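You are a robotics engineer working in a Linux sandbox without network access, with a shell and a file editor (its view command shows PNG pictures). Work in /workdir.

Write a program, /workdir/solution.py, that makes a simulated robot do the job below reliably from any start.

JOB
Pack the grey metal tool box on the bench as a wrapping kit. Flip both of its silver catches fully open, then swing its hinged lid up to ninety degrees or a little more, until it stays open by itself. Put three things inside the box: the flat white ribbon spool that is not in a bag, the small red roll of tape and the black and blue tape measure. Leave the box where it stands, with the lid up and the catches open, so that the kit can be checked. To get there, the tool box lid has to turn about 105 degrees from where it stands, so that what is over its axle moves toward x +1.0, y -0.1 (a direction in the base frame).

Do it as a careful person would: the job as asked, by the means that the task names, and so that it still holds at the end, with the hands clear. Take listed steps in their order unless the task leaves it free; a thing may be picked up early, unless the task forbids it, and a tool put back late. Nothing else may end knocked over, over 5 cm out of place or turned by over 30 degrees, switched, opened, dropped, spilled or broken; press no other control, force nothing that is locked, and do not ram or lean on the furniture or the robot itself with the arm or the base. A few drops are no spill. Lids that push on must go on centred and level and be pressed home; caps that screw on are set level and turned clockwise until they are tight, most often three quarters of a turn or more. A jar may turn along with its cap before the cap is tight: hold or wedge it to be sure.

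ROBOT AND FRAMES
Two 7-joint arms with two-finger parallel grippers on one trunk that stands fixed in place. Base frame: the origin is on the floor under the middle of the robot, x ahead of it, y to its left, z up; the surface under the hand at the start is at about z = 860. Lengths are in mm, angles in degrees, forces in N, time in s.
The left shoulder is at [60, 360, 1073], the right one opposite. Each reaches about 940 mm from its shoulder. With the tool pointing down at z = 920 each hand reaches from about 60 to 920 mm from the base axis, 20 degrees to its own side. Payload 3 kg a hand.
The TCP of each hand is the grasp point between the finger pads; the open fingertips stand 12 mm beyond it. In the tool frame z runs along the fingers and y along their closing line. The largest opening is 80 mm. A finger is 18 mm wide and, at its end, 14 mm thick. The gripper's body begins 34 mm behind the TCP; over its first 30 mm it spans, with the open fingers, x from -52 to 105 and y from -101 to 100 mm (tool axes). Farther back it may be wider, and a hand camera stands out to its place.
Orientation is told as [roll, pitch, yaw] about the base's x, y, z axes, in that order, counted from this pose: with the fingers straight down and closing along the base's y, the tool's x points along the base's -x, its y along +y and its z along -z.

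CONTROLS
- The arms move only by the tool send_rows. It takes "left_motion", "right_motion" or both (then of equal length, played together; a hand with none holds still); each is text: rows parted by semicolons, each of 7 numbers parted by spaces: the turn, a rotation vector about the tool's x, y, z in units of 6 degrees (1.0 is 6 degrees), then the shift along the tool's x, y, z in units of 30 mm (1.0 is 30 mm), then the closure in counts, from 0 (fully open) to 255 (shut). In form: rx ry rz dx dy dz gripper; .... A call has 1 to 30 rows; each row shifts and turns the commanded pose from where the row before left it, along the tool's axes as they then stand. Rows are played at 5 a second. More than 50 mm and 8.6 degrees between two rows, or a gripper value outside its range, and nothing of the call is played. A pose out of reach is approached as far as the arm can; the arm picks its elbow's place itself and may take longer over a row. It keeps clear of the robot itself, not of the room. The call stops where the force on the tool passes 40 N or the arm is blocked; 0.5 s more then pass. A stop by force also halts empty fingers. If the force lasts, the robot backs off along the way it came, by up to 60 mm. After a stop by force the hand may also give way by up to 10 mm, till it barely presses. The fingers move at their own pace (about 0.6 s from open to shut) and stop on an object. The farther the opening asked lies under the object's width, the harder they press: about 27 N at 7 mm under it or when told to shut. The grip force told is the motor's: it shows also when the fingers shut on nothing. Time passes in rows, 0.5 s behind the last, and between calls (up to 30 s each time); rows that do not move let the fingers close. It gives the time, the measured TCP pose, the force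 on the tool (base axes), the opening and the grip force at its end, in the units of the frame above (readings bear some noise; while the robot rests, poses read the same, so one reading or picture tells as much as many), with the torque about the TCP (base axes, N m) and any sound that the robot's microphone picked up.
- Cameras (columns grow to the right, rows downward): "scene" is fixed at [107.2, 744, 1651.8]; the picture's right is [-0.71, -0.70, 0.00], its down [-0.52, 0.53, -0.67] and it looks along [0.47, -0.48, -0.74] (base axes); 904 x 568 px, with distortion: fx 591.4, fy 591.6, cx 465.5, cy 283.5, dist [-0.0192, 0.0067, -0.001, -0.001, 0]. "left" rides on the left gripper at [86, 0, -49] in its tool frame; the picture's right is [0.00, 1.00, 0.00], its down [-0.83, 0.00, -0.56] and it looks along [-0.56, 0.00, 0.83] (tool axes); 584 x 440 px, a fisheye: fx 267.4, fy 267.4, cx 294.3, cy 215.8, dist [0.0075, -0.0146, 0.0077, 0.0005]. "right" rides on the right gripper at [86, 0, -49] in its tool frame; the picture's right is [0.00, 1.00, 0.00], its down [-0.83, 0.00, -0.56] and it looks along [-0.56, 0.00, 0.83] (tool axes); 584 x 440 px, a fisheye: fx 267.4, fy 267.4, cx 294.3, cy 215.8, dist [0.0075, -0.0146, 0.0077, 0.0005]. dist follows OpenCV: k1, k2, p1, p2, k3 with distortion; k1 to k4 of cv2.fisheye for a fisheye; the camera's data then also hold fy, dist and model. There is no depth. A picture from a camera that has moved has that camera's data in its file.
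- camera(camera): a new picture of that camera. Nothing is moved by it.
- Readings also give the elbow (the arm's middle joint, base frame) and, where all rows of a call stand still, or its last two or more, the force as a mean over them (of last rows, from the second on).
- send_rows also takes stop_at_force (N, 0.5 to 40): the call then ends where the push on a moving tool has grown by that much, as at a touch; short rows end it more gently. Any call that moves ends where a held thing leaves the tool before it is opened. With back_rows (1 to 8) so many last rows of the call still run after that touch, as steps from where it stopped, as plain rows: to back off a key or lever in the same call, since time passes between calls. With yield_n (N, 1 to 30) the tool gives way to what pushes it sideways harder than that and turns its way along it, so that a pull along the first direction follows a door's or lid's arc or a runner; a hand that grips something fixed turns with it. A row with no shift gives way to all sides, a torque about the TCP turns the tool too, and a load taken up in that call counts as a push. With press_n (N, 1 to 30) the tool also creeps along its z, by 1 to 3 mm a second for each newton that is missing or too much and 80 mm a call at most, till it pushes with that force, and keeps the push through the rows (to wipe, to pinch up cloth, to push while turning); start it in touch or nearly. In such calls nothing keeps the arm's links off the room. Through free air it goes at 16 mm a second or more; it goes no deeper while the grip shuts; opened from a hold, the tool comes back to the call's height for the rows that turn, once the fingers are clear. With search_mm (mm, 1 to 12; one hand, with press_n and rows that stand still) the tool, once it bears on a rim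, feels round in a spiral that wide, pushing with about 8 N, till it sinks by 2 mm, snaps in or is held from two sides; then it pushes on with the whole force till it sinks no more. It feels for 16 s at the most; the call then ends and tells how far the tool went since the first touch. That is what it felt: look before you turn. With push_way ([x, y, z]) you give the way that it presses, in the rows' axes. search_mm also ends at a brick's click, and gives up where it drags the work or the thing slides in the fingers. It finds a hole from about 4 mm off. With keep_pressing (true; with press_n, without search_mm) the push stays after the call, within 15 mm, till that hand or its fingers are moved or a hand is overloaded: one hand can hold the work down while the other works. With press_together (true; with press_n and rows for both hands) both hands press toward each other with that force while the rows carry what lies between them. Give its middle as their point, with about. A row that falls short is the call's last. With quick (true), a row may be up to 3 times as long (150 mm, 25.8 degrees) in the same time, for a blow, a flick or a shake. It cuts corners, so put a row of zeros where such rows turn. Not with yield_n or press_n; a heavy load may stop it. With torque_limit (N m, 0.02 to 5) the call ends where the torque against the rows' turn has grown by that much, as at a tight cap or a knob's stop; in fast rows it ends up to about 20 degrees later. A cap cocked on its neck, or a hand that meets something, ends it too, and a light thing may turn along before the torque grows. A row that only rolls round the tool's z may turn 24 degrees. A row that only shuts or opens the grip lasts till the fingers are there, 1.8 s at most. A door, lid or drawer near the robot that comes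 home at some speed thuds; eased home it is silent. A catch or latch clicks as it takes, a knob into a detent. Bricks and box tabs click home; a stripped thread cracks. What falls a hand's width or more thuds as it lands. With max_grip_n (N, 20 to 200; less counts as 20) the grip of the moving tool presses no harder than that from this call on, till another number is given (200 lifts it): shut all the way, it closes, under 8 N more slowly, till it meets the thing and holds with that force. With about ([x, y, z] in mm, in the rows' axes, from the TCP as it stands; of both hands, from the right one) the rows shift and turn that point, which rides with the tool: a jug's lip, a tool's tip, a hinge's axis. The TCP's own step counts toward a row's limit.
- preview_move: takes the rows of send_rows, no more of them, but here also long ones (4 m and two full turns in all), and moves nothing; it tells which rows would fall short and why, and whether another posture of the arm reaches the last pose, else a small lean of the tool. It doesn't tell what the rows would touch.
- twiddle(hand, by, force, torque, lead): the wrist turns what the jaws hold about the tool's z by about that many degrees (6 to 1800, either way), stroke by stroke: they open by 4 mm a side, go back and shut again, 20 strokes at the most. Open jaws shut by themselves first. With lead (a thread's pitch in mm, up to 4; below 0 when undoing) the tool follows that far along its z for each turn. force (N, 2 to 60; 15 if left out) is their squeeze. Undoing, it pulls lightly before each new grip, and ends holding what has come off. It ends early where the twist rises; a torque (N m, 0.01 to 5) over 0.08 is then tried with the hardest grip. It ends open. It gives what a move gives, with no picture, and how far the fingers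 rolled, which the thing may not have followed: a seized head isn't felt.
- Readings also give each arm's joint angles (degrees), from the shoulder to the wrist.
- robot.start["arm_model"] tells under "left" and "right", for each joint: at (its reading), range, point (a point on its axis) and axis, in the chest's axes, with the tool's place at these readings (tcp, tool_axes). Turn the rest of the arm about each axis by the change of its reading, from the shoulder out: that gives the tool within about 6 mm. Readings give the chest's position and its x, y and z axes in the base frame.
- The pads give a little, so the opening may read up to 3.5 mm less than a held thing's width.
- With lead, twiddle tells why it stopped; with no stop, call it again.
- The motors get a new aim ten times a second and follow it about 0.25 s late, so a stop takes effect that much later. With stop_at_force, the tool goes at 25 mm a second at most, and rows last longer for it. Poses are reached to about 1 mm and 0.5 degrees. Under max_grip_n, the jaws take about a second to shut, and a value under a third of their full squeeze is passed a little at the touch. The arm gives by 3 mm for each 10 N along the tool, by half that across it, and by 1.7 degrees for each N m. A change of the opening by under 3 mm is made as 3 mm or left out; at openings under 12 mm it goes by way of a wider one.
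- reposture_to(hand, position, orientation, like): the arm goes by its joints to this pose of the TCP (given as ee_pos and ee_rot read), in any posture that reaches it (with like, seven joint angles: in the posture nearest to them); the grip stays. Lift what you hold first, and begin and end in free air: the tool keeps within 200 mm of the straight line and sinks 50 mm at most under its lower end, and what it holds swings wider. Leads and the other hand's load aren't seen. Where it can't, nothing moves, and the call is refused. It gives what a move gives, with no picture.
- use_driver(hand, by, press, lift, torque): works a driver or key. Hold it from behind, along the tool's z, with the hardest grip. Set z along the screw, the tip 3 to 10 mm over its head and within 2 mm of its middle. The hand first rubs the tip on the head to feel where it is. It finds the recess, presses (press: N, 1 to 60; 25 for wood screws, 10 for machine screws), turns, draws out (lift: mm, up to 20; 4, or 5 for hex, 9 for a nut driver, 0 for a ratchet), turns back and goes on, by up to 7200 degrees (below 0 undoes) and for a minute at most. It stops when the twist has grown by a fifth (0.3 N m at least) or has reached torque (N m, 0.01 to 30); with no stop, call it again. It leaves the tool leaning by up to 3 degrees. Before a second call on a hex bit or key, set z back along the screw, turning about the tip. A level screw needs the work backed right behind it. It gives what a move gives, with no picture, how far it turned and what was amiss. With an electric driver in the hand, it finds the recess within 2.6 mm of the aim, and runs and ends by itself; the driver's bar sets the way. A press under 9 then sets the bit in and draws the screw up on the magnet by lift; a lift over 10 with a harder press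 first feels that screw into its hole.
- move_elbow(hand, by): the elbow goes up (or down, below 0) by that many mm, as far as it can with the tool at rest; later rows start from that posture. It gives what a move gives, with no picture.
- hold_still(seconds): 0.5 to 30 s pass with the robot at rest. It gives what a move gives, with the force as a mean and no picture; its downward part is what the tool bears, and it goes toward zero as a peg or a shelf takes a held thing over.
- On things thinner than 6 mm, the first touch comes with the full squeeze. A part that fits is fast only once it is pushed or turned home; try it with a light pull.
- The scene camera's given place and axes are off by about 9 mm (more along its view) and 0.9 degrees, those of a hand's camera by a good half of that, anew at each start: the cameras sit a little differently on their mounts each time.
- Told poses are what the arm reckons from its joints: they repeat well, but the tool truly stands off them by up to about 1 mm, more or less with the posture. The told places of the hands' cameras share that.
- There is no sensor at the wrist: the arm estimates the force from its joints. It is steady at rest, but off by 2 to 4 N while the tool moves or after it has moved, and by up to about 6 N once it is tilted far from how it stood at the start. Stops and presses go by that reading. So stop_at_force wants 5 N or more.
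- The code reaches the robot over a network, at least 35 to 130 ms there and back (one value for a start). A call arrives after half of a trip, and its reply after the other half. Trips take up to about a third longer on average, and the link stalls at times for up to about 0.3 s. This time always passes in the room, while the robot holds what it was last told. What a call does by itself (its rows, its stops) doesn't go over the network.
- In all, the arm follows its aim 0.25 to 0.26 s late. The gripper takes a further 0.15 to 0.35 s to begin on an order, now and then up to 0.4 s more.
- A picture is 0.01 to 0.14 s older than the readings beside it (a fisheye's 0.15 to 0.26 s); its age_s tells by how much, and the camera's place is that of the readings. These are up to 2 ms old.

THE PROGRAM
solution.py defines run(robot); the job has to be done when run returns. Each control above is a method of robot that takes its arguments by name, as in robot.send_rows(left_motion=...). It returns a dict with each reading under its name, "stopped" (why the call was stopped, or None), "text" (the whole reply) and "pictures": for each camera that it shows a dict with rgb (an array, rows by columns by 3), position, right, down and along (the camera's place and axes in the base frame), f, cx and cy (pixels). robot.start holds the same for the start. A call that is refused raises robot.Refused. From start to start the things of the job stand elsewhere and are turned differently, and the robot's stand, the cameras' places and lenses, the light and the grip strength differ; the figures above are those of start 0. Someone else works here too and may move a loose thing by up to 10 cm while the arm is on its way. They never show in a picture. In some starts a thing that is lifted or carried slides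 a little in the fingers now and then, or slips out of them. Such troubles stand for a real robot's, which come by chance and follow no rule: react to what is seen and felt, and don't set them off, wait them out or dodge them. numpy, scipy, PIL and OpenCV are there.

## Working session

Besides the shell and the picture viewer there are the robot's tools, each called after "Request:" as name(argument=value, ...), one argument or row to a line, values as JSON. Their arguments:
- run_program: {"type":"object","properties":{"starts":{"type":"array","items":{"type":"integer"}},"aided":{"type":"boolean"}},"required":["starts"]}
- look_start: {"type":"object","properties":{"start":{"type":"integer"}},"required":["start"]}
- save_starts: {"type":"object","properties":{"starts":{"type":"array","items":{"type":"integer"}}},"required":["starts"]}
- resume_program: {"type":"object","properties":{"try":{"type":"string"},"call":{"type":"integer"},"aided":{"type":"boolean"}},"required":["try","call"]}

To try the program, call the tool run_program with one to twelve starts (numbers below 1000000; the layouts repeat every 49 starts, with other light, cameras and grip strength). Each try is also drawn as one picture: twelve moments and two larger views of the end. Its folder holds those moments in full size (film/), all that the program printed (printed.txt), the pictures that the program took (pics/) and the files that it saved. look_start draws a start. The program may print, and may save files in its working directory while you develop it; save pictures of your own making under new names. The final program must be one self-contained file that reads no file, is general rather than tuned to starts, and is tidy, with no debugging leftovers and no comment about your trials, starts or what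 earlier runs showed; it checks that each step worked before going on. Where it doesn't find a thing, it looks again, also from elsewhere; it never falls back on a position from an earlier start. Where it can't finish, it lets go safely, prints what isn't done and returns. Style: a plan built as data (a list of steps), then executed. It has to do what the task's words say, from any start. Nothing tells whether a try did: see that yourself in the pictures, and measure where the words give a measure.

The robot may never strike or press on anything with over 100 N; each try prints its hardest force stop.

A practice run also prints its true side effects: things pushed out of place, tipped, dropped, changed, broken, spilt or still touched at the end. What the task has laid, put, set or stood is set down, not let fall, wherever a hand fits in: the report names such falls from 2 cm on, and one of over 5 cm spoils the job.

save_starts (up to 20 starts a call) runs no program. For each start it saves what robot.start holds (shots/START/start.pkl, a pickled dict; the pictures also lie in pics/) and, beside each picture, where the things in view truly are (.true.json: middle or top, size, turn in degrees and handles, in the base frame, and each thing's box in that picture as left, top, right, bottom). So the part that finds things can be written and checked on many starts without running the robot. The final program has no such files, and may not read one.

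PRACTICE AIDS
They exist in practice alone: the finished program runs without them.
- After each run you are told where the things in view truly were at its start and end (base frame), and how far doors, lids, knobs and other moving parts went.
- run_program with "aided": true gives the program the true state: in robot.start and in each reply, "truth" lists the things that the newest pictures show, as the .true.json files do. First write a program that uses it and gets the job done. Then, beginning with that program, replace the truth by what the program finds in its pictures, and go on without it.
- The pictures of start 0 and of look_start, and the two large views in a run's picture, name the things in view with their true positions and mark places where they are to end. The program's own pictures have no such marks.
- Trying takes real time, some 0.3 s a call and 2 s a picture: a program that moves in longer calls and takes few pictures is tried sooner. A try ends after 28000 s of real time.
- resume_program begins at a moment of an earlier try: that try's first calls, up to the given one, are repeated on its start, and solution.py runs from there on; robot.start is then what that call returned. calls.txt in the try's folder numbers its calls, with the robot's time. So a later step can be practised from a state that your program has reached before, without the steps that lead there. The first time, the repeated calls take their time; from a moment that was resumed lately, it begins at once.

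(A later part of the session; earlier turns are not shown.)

```bash
cd /workdir; cat src/30_world.py src/40_plan.py
```

```text
# ---------------------------------------------------------------- the box and the things

# The box's frame lies on the bench under its middle; x runs along it, and the hinge is at +y.
HALF_LENGTH, HALF_WIDTH, RIM, LID_TOP, WALL = 190.0, 95.0, 120.0, 142.0, 4.0
HINGE = shift(0, 98, RIM)
LID_OPEN = 105.0
CATCHES = (-120.0, 120.0)   # x of each catch's pivot, and of the peg on the lid that it hooks over
CATCH_Y, CATCH_Z, CATCH_OPEN = -100.0, 102.0, 80.0
PEG_Y, PEG_Z = -104.5, 132.0


def lid_frame(box, angle):
    """The box's frame, carried along with the lid."""
    return box @ HINGE @ turn("x", -angle) @ inverse(HINGE)


def catch_frame(box, x, angle):
    """A frame on a catch's pivot, carried along with the catch."""
    return box @ shift(x, CATCH_Y, CATCH_Z) @ turn("y", -angle)


def box_solids(box, angle):
    """The four walls, the lid and its handle."""
    x, y, lid = HALF_LENGTH, HALF_WIDTH, lid_frame(box, angle)
    return [Solid(box, (-x, -y, 0), (x, WALL - y, RIM)), Solid(box, (-x, y - WALL, 0), (x, y, RIM)),
            Solid(box, (-x, -y, 0), (WALL - x, y, RIM)), Solid(box, (x - WALL, -y, 0), (x, y, RIM)),
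            Solid(lid, (-x, -y, RIM), (x, y, LID_TOP)), Solid(lid, (-54, -6, LID_TOP), (54, 6, 176))]


@dataclass(frozen=True, eq=False)
class Shape:
    """A thing as it rests on one of its sides; the fingers close along its y."""
    size: tuple
    round: bool
    width: float            # between the pads when it is held
    spread: float           # the opening with which the fingers come and go
    body: np.ndarray        # points whose hull is the part that the cameras look for
    offset: float = 0.0     # from its middle to the TCP, along the closing line
    waist: float = 0.0      # height of the TCP, if not as low as the fingers allow

    def bounds(self):
        length, width, height = self.size
        return (-length / 2, -width / 2, 0), (length / 2, width / 2, height)

    def points(self):
        return cylinder(self.size[0] / 2, 0, self.size[2]) if self.round else corners(*self.bounds())

    def grips(self):
        """Ways to hold it: the tool's lean, and the tool's pose in its frame."""
        for lean in (0, 8, 15, 22, 29, 36, 43):
            lowest = tip_depth(lean) + max(3, lean / 3 - 4)
            for y in {self.offset, -self.offset}:
                yield lean, tool((0, y, max(self.waist, lowest)), 0, lean)

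    def turns(self):
        """Yaws at which the fingers can take it, each with its skew; closing askew turns it square."""
        if self.round:
            return [(yaw, 0) for yaw in range(0, 360, 10)]
        return [(yaw + skew, skew) for yaw in (0, 180) for skew in range(-36, 37, 12)
                if self.width + 18 * math.sin(math.radians(abs(skew)))
                < (self.spread - 6) * math.cos(math.radians(skew))]


@dataclass(frozen=True, eq=False)
class Thing:
    name: str
    shapes: tuple           # the usual one first
    berth: float            # how far from the box's middle it should be stowed


# The tape measure on its side: a case with a flat foot and a round top, and a disc on each face.
CASE = np.vstack([[(side * x, y - 33, z) for side in (-1, 1) for z in (3, 33) for x, y in
                   ((35, 0), (35, 12), (33, 35), (30, 46), (24, 56), (14, 63), (0, 66))], cylinder(27, 0, 36)])
UPRIGHT = turn("x", 90) @ shift(z=-18)

SPOOL = Thing("ribbon spool", berth=108, shapes=(
    Shape((135, 135, 23), True, 52, 68, circle(67.5, 23, 48), offset=41),))
ROLL = Thing("roll of tape", berth=76, shapes=(
    Shape((62, 62, 19), True, 62, 80, cylinder(31, 0, 19)),
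    Shape((62, 19, 62), False, 19, 50, apply(shift(z=31) @ turn("x", 90), cylinder(31, -9.5, 9.5)), waist=42)))
MEASURE = Thing("tape measure", berth=0, shapes=(
    Shape((72, 32, 67), False, 32, 62, apply(shift(z=33) @ UPRIGHT, CASE), waist=47),
    Shape((72, 66, 32), False, 66, 80, CASE - (0, 0, 2))))
THINGS = (SPOOL, ROLL, MEASURE)


@dataclass
class Place:
    """Where a thing is; the pose's origin lies under its middle."""
    shape: Shape
    pose: np.ndarray

    def solid(self):
        return Solid(self.pose, *self.shape.bounds(), round=self.shape.round)


CELL = 2.0                  # MAP holds the points of a grid on the bench, this far apart
MAP = np.stack(np.meshgrid(np.arange(100, 1150, CELL), np.arange(-900, 950, CELL), BENCH, indexing="ij"), -1)[:, :, 0]
GRID, STEP = MAP[::2, ::2], 2 * CELL    # a coarser one


def look_up(image, points):
    """The values of a coarse map under some points."""
    cells = np.round((points - GRID[0, 0])[..., :2] / STEP).astype(int)
    return image[tuple(np.moveaxis(np.clip(cells, 0, np.subtract(image.shape, 1)), -1, 0))]


@dataclass
class World:
    """What is known of the bench."""
    box: np.ndarray = None
    lid: float = 0.0
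    catches: dict = field(default_factory=dict)
    places: dict = field(default_factory=dict)
    front: float = None         # x of the bench's near edge
    room: np.ndarray = None     # a coarse map of the distance to the bench's edge and to its other things

    def solids(self, *left_out):
        things = [place.solid() for thing, place in self.places.items() if thing not in left_out]
        return things + ([] if self.box is None else box_solids(self.box, self.lid))

    def is_mapped(self):
        return self.room is not None

    def is_catch_open(self, x):
        return self.catches.get(x, 0) >= CATCH_OPEN - 10

    def is_lid_up(self):
        return self.lid >= 92

    def is_inside(self, pose):
        x, y, z = (inverse(self.box) @ pose)[:3, 3]
        return abs(x) < HALF_LENGTH and abs(y) < HALF_WIDTH and z < RIM / 2

    def is_packed(self, thing):
        return thing in self.places and self.is_inside(self.places[thing].pose)

    def is_behind_box(self, thing):
        x, y, _ = (inverse(self.box) @ self.places[thing].pose)[:3, 3]
        return abs(x) < HALF_LENGTH + 150 and 0 < y < HALF_WIDTH + 250 and not self.is_packed(thing)

# ---------------------------------------------------------------- planning the arms' motion

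GATE = CEILING + 75.0       # height at which the hand begins and ends its work on something
HOVER = 75.0                # the last part of a way down is straight, and this long
UP = np.array([0.0, 0.0, 1.0])
LOOKOUT = GATE + 145.0      # height from which the hand looks down on something
HANDY = (440.0, 50.0, BENCH)    # a place that both arms reach with ease
TRUNK = Solid(np.eye(4), (-400, -90, 0), (-120, 90, 2000))
PARKED = {"left": tool((280, 850, 1320), 65), "right": tool((280, -850, 1320), -65)}


def layer(top):
    """All that lies ahead of the robot, up to a height."""
    return Solid(np.eye(4), (180, -2000, 0), (2000, 2000, top))


def shortage(value, wanted):
    """A cost that is 0 for what is wanted or more, and 1 for nothing."""
    return np.maximum(0, 1 - value / wanted) ** 2


@dataclass
class Move:
    """A way of doing something: a hand, its path from the gate on, and the posture at the gate."""
    cost: float
    side: str
    path: list
    joints: np.ndarray = None
    way: partial = None


class Planner:
    def __init__(self, rig, world):
        self.rig, self.world = rig, world
        self.random = np.random.default_rng(0)
        self.failures = []      # moves that did not work out
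        self.parked = {side: min(arm.postures(PARKED[side]), key=arm.swivel) for side, arm in rig.arms.items()}

    @staticmethod
    def own_room(balls, others):
        """How far an arm stays from its own shoulder and from the other arm."""
        return np.minimum(ball_gap(balls, FAR_BALLS, balls, NEAR_BALLS),
                          ball_gap(balls, ~NEAR_BALLS, others, BALL_LINK >= 0) - 15)

    def remoteness(self, side, pose):
        """The cost of working to one side of the shoulder."""
        return abs(pose[1, 3] - self.rig.arms[side].shoulder[1]) / 150

    def distrust(self, move):
        """The cost of being like moves that have failed."""
        return 3 * sum(np.less(gap(move.path[-1], failed.path[-1]), (15, 20)).all()
                       for failed in self.failures if failed.side == move.side)

    def posture(self, move):
        """The move with its best posture and the cost of that, or None if the arm cannot do it."""
        arm, other = self.rig.arms[move.side], OTHER[move.side]
        starts = arm.postures(move.path[0], 4.0)
        if not len(starts) or not len(arm.postures(move.path[-1], 4.0)):
            return None
        course, miss = arm.follow(starts, move.path[:1] + subdivide(move.path, 40, 10))
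        balls = arm.balls(course)
        limbs, radii = balls[..., LIMB_BALLS, :], BALL_RADIUS[LIMB_BALLS]
        room = clearance(limbs, self.world.solids() + [TRUNK], radii).min(0)
        height = clearance(limbs, [layer(BENCH + 40)], radii).min(0)
        own = self.own_room(balls, self.rig.arms[other].balls(self.parked[other])).min(0)
        slack = arm.slack(course).min(0)
        cost = (12 * shortage(room, 30) + 8 * shortage(height, 80) + 8 * shortage(own, 40)
                + 8 * shortage(slack, 14) + (arm.swivel(course).max(0) / 45) ** 2 + (course[0, :, 4] / 120) ** 2)
        cost[(miss > 8) | (np.minimum.reduce([room, height, own]) < 0) | (slack < 3)] = np.inf
        if not np.isfinite(cost).any():
            return None
        return replace(move, cost=move.cost + cost.min(), joints=starts[cost.argmin()])

    def best(self, moves, bound=np.inf):
        """The cheapest of the moves that an arm can do for less than the bound, or None."""
        found = None
        moves = (replace(move, cost=move.cost + self.distrust(move)) for move in moves)
        for move in sorted(moves, key=lambda move: move.cost):
            if move.cost > bound - 0.3:
                break
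            move = self.posture(move)
            if move and move.cost < bound:
                found, bound = move, move.cost
        return found

    def gate(self, side, pose, way=UP):
        """The pose some way up from a given one, drawn in if the arm would be stretched there."""
        gate = shift(*way * max(0.0, GATE - pose[2, 3]) / way[2]) @ pose
        line = apply(gate, (0, 0, -HAND)) - self.rig.arms[side].shoulder
        excess = np.hypot(*line[:2]) - math.sqrt(max(730.0 ** 2 - line[2] ** 2, 0))
        return shift(*-unit(line[:2]) * max(excess, 0)) @ gate

    def descent(self, side, pose, hover=HOVER):
        return [self.gate(side, pose), shift(z=hover) @ pose, pose]

    def sweep_cost(self, side, starts, ends, load):
        """The cost of straight moves in joint space, infinite for those that are not clear."""
        arm, other = self.rig.arms[side], OTHER[side]
        parts = np.linspace(0, 1, 19)[:, None]
        joints = starts + parts[..., None] * (ends - starts)
        balls, (tcp, axes) = arm.balls(joints), arm.links(joints)[-1]
        solids = self.world.solids() + [TRUNK, layer(CEILING)]
        room = np.minimum(clearance(balls[..., ~NEAR_BALLS, :], solids, BALL_RADIUS[~NEAR_BALLS]),
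                          self.own_room(balls, self.rig.arms[other].balls(self.rig.joints(other))))
        if load is not None:
            room = np.minimum(room, clearance(tcp[..., None, :] + load @ np.swapaxes(axes, -1, -2), solids))
        # An arm that begins too close to something may draw away from it.
        room = (room + np.maximum(0, 5 - room[0]) * np.maximum(0, 1 - 3 * parts)).min(0)
        tilt = np.degrees(np.arccos(np.clip(-axes[..., 2, 2], -1, 1))).max(0)
        length = np.linalg.norm(np.diff(tcp, axis=0), axis=-1).sum(0)
        cost = 10 * shortage(room, 35) + length / 300 + np.abs(ends - starts).max(-1) / 100
        if load is not None:    # what is carried should stay over the bare bench
            cost += (np.maximum(0, self.world.front + 80 - tcp[..., 0]) / 10
                     + 5 * shortage(look_up(self.world.room, tcp), 200)).mean(0)
        return np.where((room > 0) & (tilt < (90 if load is None else 48)), cost, np.inf)

    def route(self, side, goal, load=None):
        """Postures that lead from where the arm is to the goal; the load is points on the tool."""
        arm, start = self.rig.arms[side], self.rig.joints(side)
        stops, cost = [start, goal], self.sweep_cost(side, start[None], goal[None], load)[0]
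        plain = np.abs(goal - start).max() / 100 + gap(arm.pose(start), arm.pose(goal))[0] / 300
        for spread in (10, 20, 35, 50):
            if cost < plain + spread / 10:
                break
            vias = start + self.random.uniform(0, 1, (200, 1)) * (goal - start)
            vias = vias + self.random.normal(0, spread, vias.shape)
            vias = vias[arm.slack(vias) > 8]
            costs = (self.sweep_cost(side, start[None], vias, load)
                     + self.sweep_cost(side, vias, goal[None], load))
            if costs.min(initial=np.inf) < cost:
                stops, cost = [start, vias[costs.argmin()], goal], costs.min()
        if not np.isfinite(cost):
            raise Setback(f"there is no clear way for the {side} arm")
        return [hop for a, b in zip(stops, stops[1:]) for hop in self.hops(arm, a, b)]

    def hops(self, arm, start, end):
        """Split a straight move in joint space until the tool stays near each chord."""
        tcp = arm.links(np.linspace(start, end, 9))[-1][0]
        stray = np.linalg.norm(tcp - np.linspace(tcp[0], tcp[-1], 9), axis=-1).max()
        if stray < 120 and tcp[:, 2].min() > tcp[[0, -1], 2].min() - 25:
            return [end]
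        middle = (start + end) / 2
        return self.hops(arm, start, middle) + self.hops(arm, middle, end)

    # -- the catches and the lid

    def box_tool(self, camera, tilt, slant=0.0):
        """The tool closing along the box, its camera toward the hinge (1) or away from it (-1).

        Its wrist is tilted to the catches' side, and slanted along the box.
        """
        axes = frame(axes=self.world.box[:3, :3]) @ turn("y", slant) @ turn("x", tilt)
        return axes @ tool((0, 0, 0), -90 * camera)

    def catch_path(self, x, camera, tilt, slant):
        """One open finger sweeps the fin of a catch over and down, the hand staying alongside the box."""
        hand = self.box_tool(camera, tilt, slant) @ shift(0, camera * (54 if x < 0 else -40), -12)
        hand = shift(z=14 * math.sin(math.radians(max(slant, 0)))) @ hand
        path = [shift(*apply(catch_frame(self.world.box, x, angle), (-6, -19, 28))) @ hand
                for angle in np.linspace(-32, CATCH_OPEN + 8, 11)]
        return [shift(z=45) @ path[0], *path]

    def catch_ways(self, x):
        solids, hand = self.world.solids(), hand_points(80)
        for camera, tilt, slant in itertools.product((1, -1), (8, 12, 18), (0, 10, -10, 20, -20)):
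            way = partial(self.catch_path, x, camera, tilt, slant)
            room = min(clearance(apply(pose, hand), solids) for pose in way())
            if room > 4:
                yield 10 * shortage(room, 10) + (camera < 0) + abs(tilt - 12) / 6 + abs(slant) / 7, way

    def lid_path(self, x, camera, tilt, end_tilt, end_angle):
        """The fingers pinch a peg of the lid, which turns between them as they carry it over."""
        box, path = self.world.box, []
        for part in np.linspace(self.world.lid / end_angle, 1, 31):
            peg = apply(lid_frame(box, part * end_angle), (x, PEG_Y, PEG_Z))
            hand = self.box_tool(camera, tilt + part * (end_tilt - tilt))
            path.append(shift(*peg) @ hand @ shift(-4 * camera, 0, -7))
        before = shift(*box[:3, :3] @ (0, -8, 35)) @ path[0]
        after = shift(*box[:3, :3] @ (0, -10, 45)) @ path[-1]
        return [before, *path, after]

    def lid_ways(self):
        for x, camera, tilt, (end_tilt, end_angle) in itertools.product(
                CATCHES, (1, -1), (20, 10), ((-20, 103), (-10, 103), (-10, 98), (0, 98))):
            cost = (20 - tilt) / 10 + (20 + end_tilt) / 10 + (103 - end_angle) / 5
            yield cost, partial(self.lid_path, x, camera, tilt, end_tilt, end_angle)

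    def work_on_box(self, ways):
        """The best of some ways, each a cost and a function that gives a path for the box as it stands."""
        moves = []
        for (cost, way), side in itertools.product(list(ways), SIDES):
            path = way()
            moves.append(Move(cost + self.remoteness(side, path[-1]), side, [self.gate(side, path[0]), *path], way=way))
        move = self.best(moves)
        if move is None:
            raise Setback("neither arm can reach that part of the box")
        return move

    # -- taking things and setting them down

    def crowding(self, points):
        """The cost of bringing points of the hand down over the other things on the bench."""
        depth = np.clip(1 - (points[:, 2] - BENCH) / 120, 0.05, 1) ** 3
        taken = (look_up(self.world.room, points) == 0) & (points[:, 0] > self.world.front)
        return 6 * np.average(taken, weights=depth)

    def approaches(self, side, pose, hand, solids, cost):
        """Moves down to a pose that keep the hand's points clear: from above, or else along the tool."""
        hover = pose @ shift(z=-HOVER)
        for extra, way in ((0, UP), (1, -pose[:3, 2])):
            path = [self.gate(side, hover, way), hover, pose]
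            room = clearance(np.vstack([apply(p, hand) for p in subdivide(path, 40, 10)]), solids)
            if room > 4:
                yield Move(cost + extra + 10 * shortage(room, 30) + self.crowding(apply(pose, hand)), side, path)
            if room > 30:
                break

    def takings(self, side, thing, grip):
        """Moves that take a thing from where it is."""
        place, solids, hand = self.world.places[thing], self.world.solids(thing), hand_points(80)
        for yaw, skew in place.shape.turns():
            yield from self.approaches(side, place.pose @ turn("z", yaw) @ grip, hand, solids, (skew / 15) ** 2)

    def effort(self, thing):
        """The cost of the easiest way to take a thing."""
        least = np.inf
        for (lean, grip), side in itertools.product(self.world.places[thing].shape.grips(), SIDES):
            base = (lean / 15) ** 2
            move = base < least and self.best(self.takings(side, thing, grip), least - base)
            least = base + move.cost if move else least
        return least

    def stowings(self, thing, grip):
        """Costs and poses of the tool that set a thing on the box's floor, or else on the spool there."""
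        shape, box = self.world.places[thing].shape, self.world.box
        points = np.vstack([apply(grip, hand_points(shape.spread)), shape.points()])
        points = points[points[:, 2] < RIM + 60]
        across = np.arange(-44.0, 45, 3)[:, None] * box[:3, 1]
        levels = [(0, WALL, self.world.solids(thing), None)]
        if thing is not SPOOL and self.world.is_packed(SPOOL):
            spool = self.world.places[SPOOL]
            levels.append((6, WALL + spool.shape.size[2], self.world.solids(thing, SPOOL), spool.pose[:2, 3]))
        for (cost, z, solids, base), yaw, x in itertools.product(
                levels, (82, 90, 98, 262, 270, 278), (0, 20, -20, 44, -44, 62, -62, 76, -76, 108, -108)):
            pose = box @ shift(x, 0, z) @ turn("z", yaw)
            room = clearance(apply(pose, points) + across[:, None], solids)
            if base is not None:
                room = np.minimum(room, 52 - np.linalg.norm((pose[:3, 3] + across)[:, :2] - base, axis=-1))
            if room.max() > 3:
                cost += 20 * shortage(room.max(), 10) + abs(abs(x) - thing.berth) / 30
                yield cost, shift(*across[room.argmax()]) @ pose @ grip

    def carry(self, thing, targets, bound=np.inf):
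        """The cheapest way to take a thing and set it down: (grip, taking, setting) or None.

        For a grip, targets gives the costs and the poses of the tool that set the thing down.
        """
        found = None
        for lean, grip in self.world.places[thing].shape.grips():
            base, poses = (lean / 15) ** 2, None
            for side in SIDES:
                taking = base < bound and self.best(self.takings(side, thing, grip), bound - base)
                if not taking:
                    continue
                poses = list(targets(grip)) if poses is None else poses
                setting = self.best((Move(cost, side, self.descent(side, pose, RIM + 25))
                                     for cost, pose in poses), bound - base - taking.cost)
                if setting:
                    bound = base + taking.cost + setting.cost
                    found = grip, taking, setting
        return found

    def leeway(self, thing):
        """A coarse map of the room that a thing would have around it, also beside the raised lid."""
        solids = replace(self.world, lid=LID_OPEN).solids(thing) + box_solids(self.world.box, 0)
        room = clearance(GRID[..., None, :] + np.outer((10, RIM, 250), UP), solids)
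        return np.minimum(room, self.world.room) - thing.shapes[0].size[0] / 2

    def free_spots(self, thing):
        """Costs and places on the bare bench at which both arms get at a thing."""
        room = self.leeway(thing)
        costs = 5 * shortage(room, 70) + np.linalg.norm(GRID - HANDY, axis=-1) / 100
        return [(costs[cell], *GRID[cell][:2]) for cell in peaks((room > 15) / (1 + costs), 3, 15)]

    def way_clear(self, thing):
        """The shift over bare bench that gains a thing the most room, or None."""
        ways = np.arange(0, 121, 10)[:, None, None] * circle(1, 0)
        room = look_up(self.leeway(thing), self.world.places[thing].pose[:3, 3] + ways)
        passable = np.logical_and.accumulate(room >= min(room[0, 0], 0) - STEP) & (room > 5)
        gains = passable * (np.minimum(room, 70) - room[0, 0] - np.linalg.norm(ways, axis=-1) / 10)
        return ways.reshape(-1, 3)[gains.argmax()] if gains.max() > 10 else None

    def dragging(self, thing):
        """A move that sets the shut fingers on a thing and slides it into the clear, or None."""
        place, way, moves = self.world.places[thing], self.way_clear(thing), []
        if way is None:
            return None
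        for side, yaw, lean in itertools.product(SIDES, range(0, 360, 20), (0, 15, 30, 43)):
            pose = tool(place.pose[:3, 3] + (place.shape.size[2] + tip_depth(lean)) * UP, yaw, lean)
            for move in self.approaches(side, pose, hand_points(0), self.world.solids(thing), (lean / 25) ** 2):
                moves.append(replace(move, path=[*move.path, shift(*way) @ pose]))
        return self.best(moves)

    def restings(self, thing, spots, grip):
        """Costs and poses of the tool that set a thing on the bench, at spots with their costs."""
        shape, solids = self.world.places[thing].shape, self.world.solids(thing)
        hand = hand_points(shape.spread)
        for (cost, x, y), yaw in itertools.product(spots, range(0, 360, 30)):
            pose = shift(x, y, BENCH) @ turn("z", yaw) @ grip
            room = clearance(apply(pose, hand), solids)
            if room > 10:
                yield cost + 10 * shortage(room, 40) + self.crowding(apply(pose, hand)), pose

    # -- looking

    def side_view(self, face):
        """A move that shows the box's long side at -y (face -1) or at +y (face 1) from above and outside."""
        moves = []
        for side, out, along, lean in itertools.product(SIDES, (140, 110, 80), (0, 60, -60), (0, 15)):
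            pose = self.world.box @ tool((along, face * (out + 10), GATE - BENCH), -90 * face, lean)
            cost = self.remoteness(side, pose) + (140 - out) / 30 + abs(along) / 60 + lean / 15
            moves.append(Move(cost, side, [pose]))
        return self.best(moves)

    def top_view(self, aim):
        """A move that shows the origin of a pose from above, looking along its x if the arms can."""
        moves, hand, solids = [], hand_points(80), self.world.solids()
        for side, swing, skew, drop in itertools.product(SIDES, (0, 180, 90, -90), (0, 25, -25), (0, 70, 140)):
            wanted = (shift(z=LOOKOUT - drop - aim[2, 3]) @ aim @ turn("z", swing) @ shift(-150)
                      @ turn("z", skew) @ tool((76, 0, 0), 0, 10))
            pose = self.gate(side, wanted)
            if clearance(apply(pose, hand), solids) > 35:
                cost = 5 * (swing != 0) + abs(skew) / 25 + drop / 70 + gap(pose, wanted)[0] / 40
                moves.append(Move(cost + self.remoteness(side, pose) / 2, side, [pose]))
        return self.best(moves)
```

```bash
cd /workdir; cat src/50_view.py src/55_fit.py src/60_eyes.py
```

```text
# ---------------------------------------------------------------- pictures

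FIELD = 66.0                # half the angle of a hand camera's useful view
# Hue is the logarithm of red and of blue over green, counted from the bench's own; shadows leave it alone.
TO_GREY, TO_RED = np.array([-1.67, 2.65], np.float32), np.array([0.85, 0.53], np.float32)


def ramp(values, zero, one):
    return np.clip((values - zero) / (one - zero), 0, 1).astype(np.float32)


def blur(image, sigma):
    return cv2.GaussianBlur(image, (0, 0), sigma)


def pierce(pose, rays, z):
    """Where a camera's rays meet a level below it."""
    ways = rays @ pose[:3, :3].T
    return pose[:3, 3] + ways * (z - pose[2, 3]) / np.minimum(ways[..., 2:], -1e-3)


@dataclass
class Camera:
    """What has been learnt about a hand's camera."""
    mount: np.ndarray = field(default_factory=lambda: np.eye(4))    # its true pose within its told one
    bench_hue: np.ndarray = None
    bench_light: float = None


class View:
    """A picture from the fisheye camera of a hand whose fingers are open."""

    def __init__(self, camera, picture, tcp):
        self.camera, self.tcp = camera, tcp
        self.told = frame(picture["position"], np.column_stack([picture[k] for k in ("right", "down", "along")]))
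        self.focal = np.array([picture["f"], picture["fy"]])
        self.centre = np.array([picture["cx"], picture["cy"]])
        self.lens = np.array([*picture["dist"][3::-1], 1])
        self.colour = blur(picture["rgb"].astype(np.float32), 0.7)
        logs = np.log(self.colour + 6)
        self.light, self.hue = logs.mean(-1), logs[..., ::2] - logs[..., 1:2]
        self.clear = self.unhidden()

    @property
    def pose(self):
        return self.told @ self.camera.mount

    @cached_property
    def cool(self):
        """0 for the bench, about 1 for white, grey and black, and more for blue."""
        return (self.hue - self.camera.bench_hue) @ TO_GREY

    @cached_property
    def red(self):
        """0 for the bench and for grey, about 0.8 for red, and below 0 for green."""
        return (self.hue - self.camera.bench_hue) @ TO_RED

    @cached_property
    def bright(self):
        """The logarithm of the brightness over that of the bench."""
        return self.light - self.camera.bench_light

    def pixels(self, points):
        local = apply(inverse(self.pose), points)
        across = np.hypot(local[..., 0], local[..., 1]) + 1e-9
        angle = np.minimum(np.arctan2(across, local[..., 2]), 1.6)
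        scale = angle * np.polyval(self.lens, angle ** 2) / across
        return self.centre + self.focal * local[..., :2] * scale[..., None]

    def rays(self, pixels):
        """The directions of pixels, in the camera's own axes."""
        flat = (pixels - self.centre) / self.focal
        radius = angle = np.linalg.norm(flat, axis=-1, keepdims=True)
        for _ in range(4):
            angle = radius / np.polyval(self.lens, angle ** 2)
        return np.concatenate([unit(flat) * np.sin(angle), np.cos(angle)], -1)

    def unhidden(self, margin=4.0):
        """1 for the pixels that show the room, 0 for the hand and for the rim of the lens."""
        rows, columns = self.light.shape
        rays = self.rays(np.stack(np.meshgrid(np.arange(1.5, columns, 4), np.arange(1.5, rows, 4)), -1))
        on_tool = turn("y", -90) @ inverse(self.tcp) @ self.pose
        clear = (rays[..., 2] > math.cos(math.radians(FIELD))) & (pierce(on_tool, rays, 31)[..., 0] < 35 - margin)
        for level in (-10, 0, 10):
            behind, aside, _ = np.moveaxis(pierce(on_tool, rays, level), -1, 0)
            outer = 56 + margin + 0.6 * np.maximum(behind, 0)
            clear &= (behind < -12 - margin) | (abs(aside) < 40 - margin) | (abs(aside) > outer)
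        return cv2.resize(np.float32(clear), (columns, rows), interpolation=cv2.INTER_NEAREST)

    def read(self, layer, pixels):
        values = cv2.remap(layer, np.float32(pixels).reshape(-1, pixels.shape[-2], 2), None, cv2.INTER_LINEAR)
        return values.reshape(pixels.shape[:-1] + layer.shape[2:])

    def sample(self, layer, points, solids=()):
        """A layer's values at some points, and whether each of them is in view."""
        pixels = self.pixels(points)
        seen = self.read(self.clear, pixels) > 0.99
        for solid in solids:
            seen[seen] = ~solid.hides(self.pose[:3, 3], points[seen])
        return self.read(layer, pixels), seen

    def sees(self, points, solids=()):
        return self.sample(self.clear, points, solids)[1]

    def overlooks(self, points, slope=1.2):
        """Whether points lie steeply enough below the camera to be seen well."""
        line = self.pose[:3, 3] - points
        return np.hypot(line[..., 0], line[..., 1]) < slope * line[..., 2]


def learn_bench_colour(camera, views):
    """Most of what is warm in colour on the near half of the bench is its bare top."""
    found = []
    for view in views:
        values, seen = view.sample(np.dstack([view.hue, view.light]), MAP[:300:4, ::4])
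        found.append(values[seen & (values[..., 0] - values[..., 1] > 0.2)])
    found = np.vstack(found)
    camera.bench_hue, camera.bench_light = np.median(found[:, :2], 0), np.percentile(found[:, 2], 75)


def grain(view):
    """The bench's grain on the map as one view shows it, and where that view shows bare bench."""
    values, seen = view.sample(np.dstack([view.light, view.cool]), MAP)
    light = np.ascontiguousarray(values[..., 0])
    return blur(light, 0.6) - blur(light, 4), seen & view.overlooks(MAP) & (abs(values[..., 1]) < 0.5)


def matches(first, second, reach, half=16):
    """Pairs of map points at which two views' grains show the same patch of the bench."""
    (image, bare), (other, also_bare) = first, second
    shared = cv2.blur(np.float32(bare & also_bare), (2 * half + 1,) * 2)
    edge, pairs = half + reach, []
    for i, j in edge + 24 * np.argwhere(shared[edge:-edge:24, edge:-edge:24] > 0.97):
        scores = cv2.matchTemplate(other[i - edge:i + edge + 1, j - edge:j + edge + 1],
                                   image[i - half:i + half + 1, j - half:j + half + 1], cv2.TM_CCOEFF_NORMED)
        u, v = np.unravel_index(scores.argmax(), scores.shape)
        if scores[u, v] > 0.6 and 0 < u < 2 * reach and 0 < v < 2 * reach:
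            offset = u - reach + vertex(*scores[u - 1:u + 2, v]), v - reach + vertex(*scores[u, v - 1:v + 2]), 0
            pairs.append((MAP[i, j], MAP[i, j] + CELL * np.array(offset)))
    return np.reshape(pairs, (-1, 2, 3))


def vertex(before, peak, after):
    """Where a parabola through three values peaks, in steps from the middle one."""
    return (after - before) / (2 * np.maximum(2 * peak - before - after, 1e-9))


def learn_mounts(cameras, views, reach):
    """Shift and turn the cameras on their mounts until all views agree about the bench.

    Tells by how much they still disagree.
    """
    grains, links = [grain(view) for view in views], []
    for (a, first), (b, second) in itertools.combinations(zip(views, grains), 2):
        pairs = matches(first, second, reach)
        links.append([(view, unit(apply(inverse(view.pose), pairs[:, k]))) for k, view in enumerate((a, b))])
    if sum(len(link[0][1]) for link in links) < 60:
        return math.inf

    def misfit(errors):
        for camera, error in zip(cameras, errors.reshape(-1, 6)):
            camera.mount = frame(4 * error[:3], Rotation.from_rotvec(0.008 * error[3:]).as_matrix())
        gaps = [pierce(a.pose, rays, BENCH) - pierce(b.pose, others, BENCH) for (a, rays), (b, others) in links]
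        return np.concatenate([np.vstack(gaps)[:, :2].ravel(), errors])

    errors = least_squares(misfit, np.zeros(6 * len(cameras)), loss="soft_l1", f_scale=0.7).x
    return np.median(abs(misfit(errors)))

# ---------------------------------------------------------------- fitting outlines to pictures

def outline(view, body, count=72):
    """Points round the outline of a convex body in a view, their pixels, and the way out at each."""
    lines = body - view.pose[:3, 3]
    ring = body[cv2.convexHull(np.float32(lines[:, :2] / np.minimum(lines[:, 2:], -10)), returnPoints=False)[:, 0]]
    ring = np.vstack([ring, ring[:1]])
    run = np.cumsum([0, *np.linalg.norm(np.diff(unit(ring - view.pose[:3, 3]), axis=0), axis=-1)])
    marks = (np.arange(count) + np.array([[0.5], [0.6]])) * run[-1] / count
    points, ahead = np.stack([np.interp(marks, run, values) for values in ring.T], -1)
    pixels = view.pixels(points)
    normals = unit((view.pixels(ahead) - pixels)[:, ::-1] * (1, -1))
    return points, pixels, normals * np.sign(((pixels - pixels.mean(0)) * normals).sum())


def edges(view, layer, pixels, normals, reach):
    """How far out from each pixel a layer falls most steeply, and by how much."""
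    steps = np.arange(-round(2 * reach) - 4, round(2 * reach) + 5) / 2
    rays = pixels[:, None] + steps[:, None] * normals[:, None]
    profile, clear = view.read(layer, rays), view.read(view.clear, rays) > 0.99
    falls = (profile[:, :-6] - profile[:, 6:]) * (clear[:, :-6] & clear[:, 6:])
    steps, rows = steps[3:-3], np.arange(len(pixels))
    best = 1 + (falls * (1 - 0.3 * (steps / reach) ** 2))[:, 1:-1].argmax(1)
    before, fall, after = (falls[rows, best + k] for k in (-1, 0, 1))
    return steps[best] + np.clip(vertex(before, fall, after), -1, 1) / 2, fall


@dataclass
class Fit:
    pose: np.ndarray
    support: float      # the share of the outline in view that lies on an edge
    seen: float         # the share of the outline that is in view, summed over the views


def nudge(change):
    """A shift along x, y and z, and a small turn about them."""
    return frame(change[:3], Rotation.from_rotvec(change[3:6], degrees=True).as_matrix())


def fit_outline(views, layers, body, pose, reaches, solids=(), count=72, play=0.01):
    """Slide and turn a body until its outlines lie where the views' layers fall.

    The edges are sought within each of the reaches in turn. The body may rise or sink by about its
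    play and tilt by half as many degrees, and its outlines may swell a little, as in a soft picture.
    """
    nudges = [nudge(change) for change in np.eye(6)]
    stiffness = np.diag([0.02, 0.02, (3 / play) ** 2, (6 / play) ** 2, (6 / play) ** 2, 0.02, count / 8])
    rest, swelling = np.zeros(7), 0.0
    for reach in reaches:
        rows = []
        for view, layer in zip(views, layers):
            points, pixels, normals = outline(view, apply(pose, body), count)
            scale = view.focal[0] / np.linalg.norm(points - view.pose[:3, 3], axis=-1)
            offsets, falls = edges(view, layer, pixels, normals, max(2.5, reach * scale.mean()))
            local = apply(inverse(pose), points)
            effects = [((view.pixels(apply(pose @ step, local)) - pixels) * normals).sum(-1) for step in nudges]
            row = np.array([*effects, np.ones(count), offsets]) / np.maximum(0.8, scale)
            rows.append(np.vstack([row, ramp(falls, 0.15, 0.5)]).T[view.sees(points, solids)])
        rows = np.vstack(rows)
        if len(rows) < count / 3:
            return Fit(pose, 0.0, 0.0)
        effects, offsets, strength = rows[:, :7], rows[:, 7], rows[:, 8]
        change = np.append(np.zeros(6), swelling)
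        for tolerance in np.geomspace(max(reach / 2, 1), 0.8, 6):
            weighted = effects.T * strength / (1 + ((offsets - effects @ change) / tolerance) ** 2)
            change = np.linalg.solve(weighted @ effects + stiffness, weighted @ offsets + stiffness @ rest)
        pose, swelling = pose @ nudge(change), change[6]
        rest[2:5] -= change[2:5]
    agreeing = strength * ramp(abs(offsets - effects @ change), 2.5, 1.2) * ramp(abs(swelling), 3, 1.5)
    return Fit(pose, agreeing.mean(), len(rows) / count)


def peaks(scores, count, apart):
    """The cells of the highest scores, some cells apart from each other."""
    scores = scores.copy()
    for _ in range(count):
        i, j = np.unravel_index(scores.argmax(), scores.shape)
        if scores[i, j] <= 0:
            return
        yield i, j
        scores[max(i - apart, 0):i + apart + 1, max(j - apart, 0):j + apart + 1] = 0


def contrast(view, body, count, solids=()):
    """How clearly a view shows the outline of a convex body, whatever its colour: from 0 to 1."""
    points, pixels, normals = outline(view, body, count)
    seen = view.sees(points, solids)
    rays = pixels[:, None] + np.arange(-1.5, 2, 0.5)[:, None] * normals[:, None]
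    profile = np.stack([view.read(view.light, rays), view.read(view.cool, rays) / 2], -1)
    change = np.linalg.norm(profile[:, 4:] - profile[:, :-4], axis=-1).max(1)[seen]
    return np.sum(change / (change + 0.12)) / max(len(change), count / 2)


def level_map(views, layers, z, solids=()):
    """The views' layers on a level over the coarse map: their mean."""
    points, total, count = GRID + (0, 0, z), 0.0, 0.0
    for view, layer in zip(views, layers):
        values, seen = view.sample(layer, points, solids)
        seen &= view.overlooks(points, 1.8)
        total, count = total + values * seen, count + seen
    return np.float32(total / np.maximum(count, 1))


def footprints(image, size, is_round, count):
    """Poses on the bench at which a footprint stands out best from its surroundings on the coarse map."""
    half, border = np.array([size[0] / 2, size[1] / 2, 1]), 10 + size[1] / 6
    reach = math.ceil((np.hypot(*half[:2]) + border) / STEP)
    cells = GRID[:2 * reach + 1, :2 * reach + 1] - GRID[reach, reach]
    yaws, scores = np.arange(0, 1 if is_round else 180, 2000 / size[0]), []
    for yaw in yaws:
        depth = Solid(turn("z", yaw), -half, half, is_round).distance(cells)
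        inside, around = depth < 0, (depth > 4) & (depth < border)
        scores.append(cv2.filter2D(image, -1, np.float32(inside / inside.sum() - around / around.sum())))
    scores = np.array(scores)
    return [shift(*GRID[i, j]) @ turn("z", yaws[scores[:, i, j].argmax()])
            for i, j in peaks(scores.max(0) - 0.01, count, round(min(size[1] / 2, 40) / STEP))]


def filling(views, layers, body, solids):
    """The mean of the views' layers within the outline of a body."""
    values = []
    for view, layer in zip(views, layers):
        points = outline(view, body, 36)[0]
        inner = points.mean(0) + np.sqrt(np.linspace(0.04, 0.9, 12))[:, None, None] * (points - points.mean(0))
        inner, seen = view.sample(layer, inner, solids)
        values.extend(inner[seen])
    return np.mean(values) if values else 0.0


def flatness(views, solids):
    """How well the views agree about the grain at the bench's level, over the coarse map: from 0 to 1."""
    total = squares = count = 0
    for view in views:
        light, seen = view.sample(view.light, MAP, solids)
        seen = cv2.erode(np.float32(seen & view.overlooks(MAP, 1.5)), np.ones((5, 5)))
        specks = blur(light, 0.9) - blur(light, 3)
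        specks *= seen / np.sqrt(blur(specks ** 2, 4) + 1e-5)
        total, squares, count = total + specks, squares + specks ** 2, count + seen
    return (blur(total ** 2 - squares, 5) / np.maximum(blur(count * (count - 1), 5), 1))[::2, ::2]

# ---------------------------------------------------------------- finding the box and the things

CATCH_PARTS = (corners((-6, -17, 13), (-6, -3, 34)),    # the face of the fin, the whole fin, the hook
               corners((-9, -17, 13), (-6, -3, 34)), corners((-10, -2, 35), (5, 2, 39)))
LID = corners((-HALF_LENGTH, -HALF_WIDTH, RIM), (HALF_LENGTH, HALF_WIDTH, LID_TOP))


def looks_bare(view):
    return ramp(abs(blur(view.cool, 1)), 0.45, 0.25) * ramp(abs(view.red), 0.2, 0.1)


def looks_grey(view):
    return ramp(view.cool, 0, 1.25)


def looks_white(view):
    return ramp(view.cool, 0.3, 0.9) * ramp(view.cool, 1.9, 1.4) * (0.5 + 3 * ramp(view.bright, -0.7, 0.6))


def looks_red(view):
    return 2 * ramp(view.red, 0.05, 0.8) * ramp(view.cool, 1.2, 0.6)


def looks_bluish(view):
    return ramp(view.cool, 1.35, 1.7) * ramp(view.red, -0.05, 0.02)


def looks_blue(view):
    """Above 0 for the tape measure's own blue, and below 0 for a blue nearer to violet."""
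    return looks_bluish(view) * ramp(view.bright, -2.3, -1.8) * (1 - 1.5 * ramp(view.red, 0.08, 0.15))


def looks_black(view):
    return ramp(view.cool, 0.1, 0.9) + 3 * ramp(view.bright, 0.4, -2.2) + 0.7 * looks_bluish(view)


@dataclass
class Looks:
    """How a thing is told from the rest."""
    body: callable          # a layer that falls at its outline
    mark: callable          # a layer that shows its own colour
    filled: tuple           # the range of that colour's mean within the outline
    support: float          # the least support of the outline where it was not expected


LOOKS = {SPOOL: Looks(looks_white, looks_white, (0.8, 4), 0.65),
         ROLL: Looks(looks_red, looks_red, (0.5, 1.8), 0.72),
         MEASURE: Looks(looks_black, looks_blue, (0.09, 0.7), 0.6)}


def likeliest(angles, scores, expected):
    """The angle with the best score; a close call goes to the one expected."""
    return angles[np.argmax(np.array(scores) + 0.05 * (abs(angles - expected) <= 10))]


class Eyes:
    def __init__(self, rig, world):
        self.rig, self.world = rig, world
        self.cameras = {side: Camera() for side in SIDES}

    def view(self, side):
        self.rig.jaws(side, 80)
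        self.rig.robot.hold_still(seconds=0.5)
        picture = self.rig.robot.camera(camera=side)["pictures"][side]
        return View(self.cameras[side], picture, self.rig.pose(side))

    def calibrate(self, views):
        cameras = list(self.cameras.values())
        for camera in cameras:
            learn_bench_colour(camera, [view for view in views if view.camera is camera])
        if [learn_mounts(cameras, views, reach) for reach in (14, 3)][-1] > 1.2:
            raise Setback("the pictures do not agree with each other")
        for view in views:
            view.clear = view.unhidden()

    def map_bench(self, views):
        """Note where the bench begins, and how much of it is bare but for the box and the things."""
        solids = self.world.solids()
        coloured = level_map(views, [looks_bare(view) for view in views], 0, solids) > 0.5
        bare = cv2.morphologyEx(np.uint8(coloured), cv2.MORPH_CLOSE, np.ones((7, 7))) > 0
        bare &= flatness(views, solids) > 0.25
        shares = bare.mean(1)
        self.world.front = GRID[np.argmax(shares > shares.max() / 3), 0, 0]
        known = clearance(GRID[..., None, :] + np.outer((10, RIM), UP), solids) < 15
        bare = (bare | known) & (GRID[..., 0] >= self.world.front)
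        self.world.room = STEP * cv2.distanceTransform(np.uint8(bare), cv2.DIST_L2, 5)

    # -- the box

    def fit_box(self, views, pose, reaches):
        """Fit the top of the lid, or the rim once the lid is up."""
        z = LID_TOP if self.world.lid < 45 else RIM
        top = corners((-HALF_LENGTH, -HALF_WIDTH, z), (HALF_LENGTH, HALF_WIDTH, z))
        return fit_outline(views, [looks_grey(view) for view in views], top, pose, reaches, count=160)

    def find_box(self, views):
        grey = level_map(views, [looks_grey(view) for view in views], (RIM + LID_TOP) / 2)
        poses = footprints(grey ** 2, (2 * HALF_LENGTH, 2 * HALF_WIDTH), False, 3)
        poses += [] if self.world.box is None else [self.world.box]
        fits = [self.fit_box(views, pose, (30, 15, 6, 3)) for pose in poses]
        best = max(fits, key=lambda fit: fit.support, default=None)
        if best is None or best.support < 0.33:
            raise Setback("the tool box is not to be seen")
        turned = self.world.box is not None and gap(self.world.box, best.pose)[1] > 90
        self.world.box = best.pose @ turn("z", 180 * turned)

    def box_is_in_place(self, view):
        fit = self.fit_box([view], self.world.box, (10, 4, 3))
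        distance, angle = gap(fit.pose, self.world.box)
        return fit.support > 0.25 and distance < 5 and angle < 1.8

    def catch_contrast(self, view, box, x, angle):
        return np.mean([contrast(view, apply(catch_frame(box, x, angle), part), 40) for part in CATCH_PARTS])

    def find_catches(self, back_view, front_view):
        """Turn the box's frame round if the catches are on what was taken for its back."""
        boxes = self.world.box @ turn("z", 180), self.world.box
        back, front = (np.mean([max(self.catch_contrast(view, box, x, angle) for angle in range(0, 90, 10))
                                for x in CATCHES]) for view, box in zip((back_view, front_view), boxes))
        if abs(back - front) < 0.06:
            raise Setback("the catches cannot be told from the hinges")
        self.world.box = boxes[int(front > back)]

    def read_catch(self, view, x):
        angles = np.arange(0, CATCH_OPEN + 11, 5)
        scores = [self.catch_contrast(view, self.world.box, x, angle) for angle in angles]
        self.world.catches[x] = likeliest(angles, scores, CATCH_OPEN)

    def read_lid(self, views):
        angles = np.array([0, *range(15, 120)])
        bodies = (apply(lid_frame(self.world.box, angle), LID) for angle in angles)
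        scores = [np.mean([contrast(view, body, 160) for view in views]) for body in bodies]
        self.world.lid = likeliest(angles, scores, self.world.lid)

    # -- the things

    def levels(self, thing, pose):
        """The heights at which a thing may rest there: on the bench, or in the box, or on the spool."""
        z = BENCH + WALL * self.world.is_inside(shift(*pose[:2, 3], BENCH))
        spool = self.world.places.get(SPOOL)
        if thing is not SPOOL and spool and math.dist(pose[:2, 3], spool.pose[:2, 3]) < 75:
            return z, z + spool.shape.size[2]
        return z,

    def guesses(self, thing, views):
        """Places within the arms' reach at which the thing's colour stands out."""
        usual, marks = thing.shapes[0], [LOOKS[thing].mark(view) for view in views]
        image = level_map(views, marks, usual.body[:, 2].mean(), self.world.solids(thing))
        image *= sum(np.linalg.norm(GRID - arm.shoulder, axis=-1) < 1120 for arm in self.rig.arms.values()) > 0
        for pose, shape in itertools.product(footprints(image, usual.size[:1] * 2, True, 5), thing.shapes):
            yaws = (0,) if shape.round else range(0, 180 if shape.waist else 360, 45)
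            for z, yaw in itertools.product(self.levels(thing, pose), yaws):
                yield Place(shape, shift(*pose[:2, 3], z) @ turn("z", yaw))

    def settled(self, thing, guess, pose):
        """The place of a fitted pose: upright if it nearly is, and down on a level that is close under it."""
        axes = guess.pose[:3, :3] if guess.shape.round else pose[:3, :3]
        level = min(self.levels(thing, pose), key=lambda z: abs(z - pose[2, 3]))
        is_flat = pose[2, 2] > math.cos(math.radians(6)) and pose[2, 3] < level + 7
        righting = Rotation.align_vectors(UP if is_flat else pose[:3, 2], axes[:, 2])[0].as_matrix()
        return Place(guess.shape, frame((*pose[:2, 3], level if is_flat else pose[2, 3]), righting @ axes))

    def fit_thing(self, thing, views, guesses, reaches, least_fill, play):
        """Fit a thing from each of some guesses, and note the best fit; tells whether any is good enough."""
        looks, solids = LOOKS[thing], self.world.solids(thing)
        layers, marks = [looks.body(view) for view in views], [looks.mark(view) for view in views]
        best = 0.0
        for guess in list(guesses):
            fit = fit_outline(views, layers, guess.shape.body, guess.pose, reaches, solids, play=play)
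            fill = filling(views, marks, apply(fit.pose, guess.shape.body), solids)
            support = fit.support + 0.2 * self.world.is_inside(fit.pose)    # outlines are faint in the box
            merit = support * min(1, 0.5 + fit.seen / 1.6) * ramp(fill, least_fill / 2, least_fill)
            rank = merit * fit.seen ** 0.15     # more views leave less to chance
            if merit > looks.support and fill <= looks.filled[1] and fit.pose[2, 3] > BENCH - 12 and rank > best:
                best, self.world.places[thing] = rank, self.settled(thing, guess, fit.pose)
        return best > 0

    def find_thing(self, thing, views, play=4):
        """Seek a thing in all that some views show; with much play, it may lie on top of something."""
        guesses = self.guesses(thing, views)
        return self.fit_thing(thing, views, guesses, (24, 12, 8, 5, 3), LOOKS[thing].filled[0], play)

    def follow_thing(self, thing, views):
        """Seek a thing close to where it is thought to be."""
        guesses = [self.world.places[thing]] if thing in self.world.places else []
        return self.fit_thing(thing, views, guesses, (12, 5, 3), LOOKS[thing].filled[0] / 4, FOLLOW_PLAY)
FOLLOW_PLAY=2
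```

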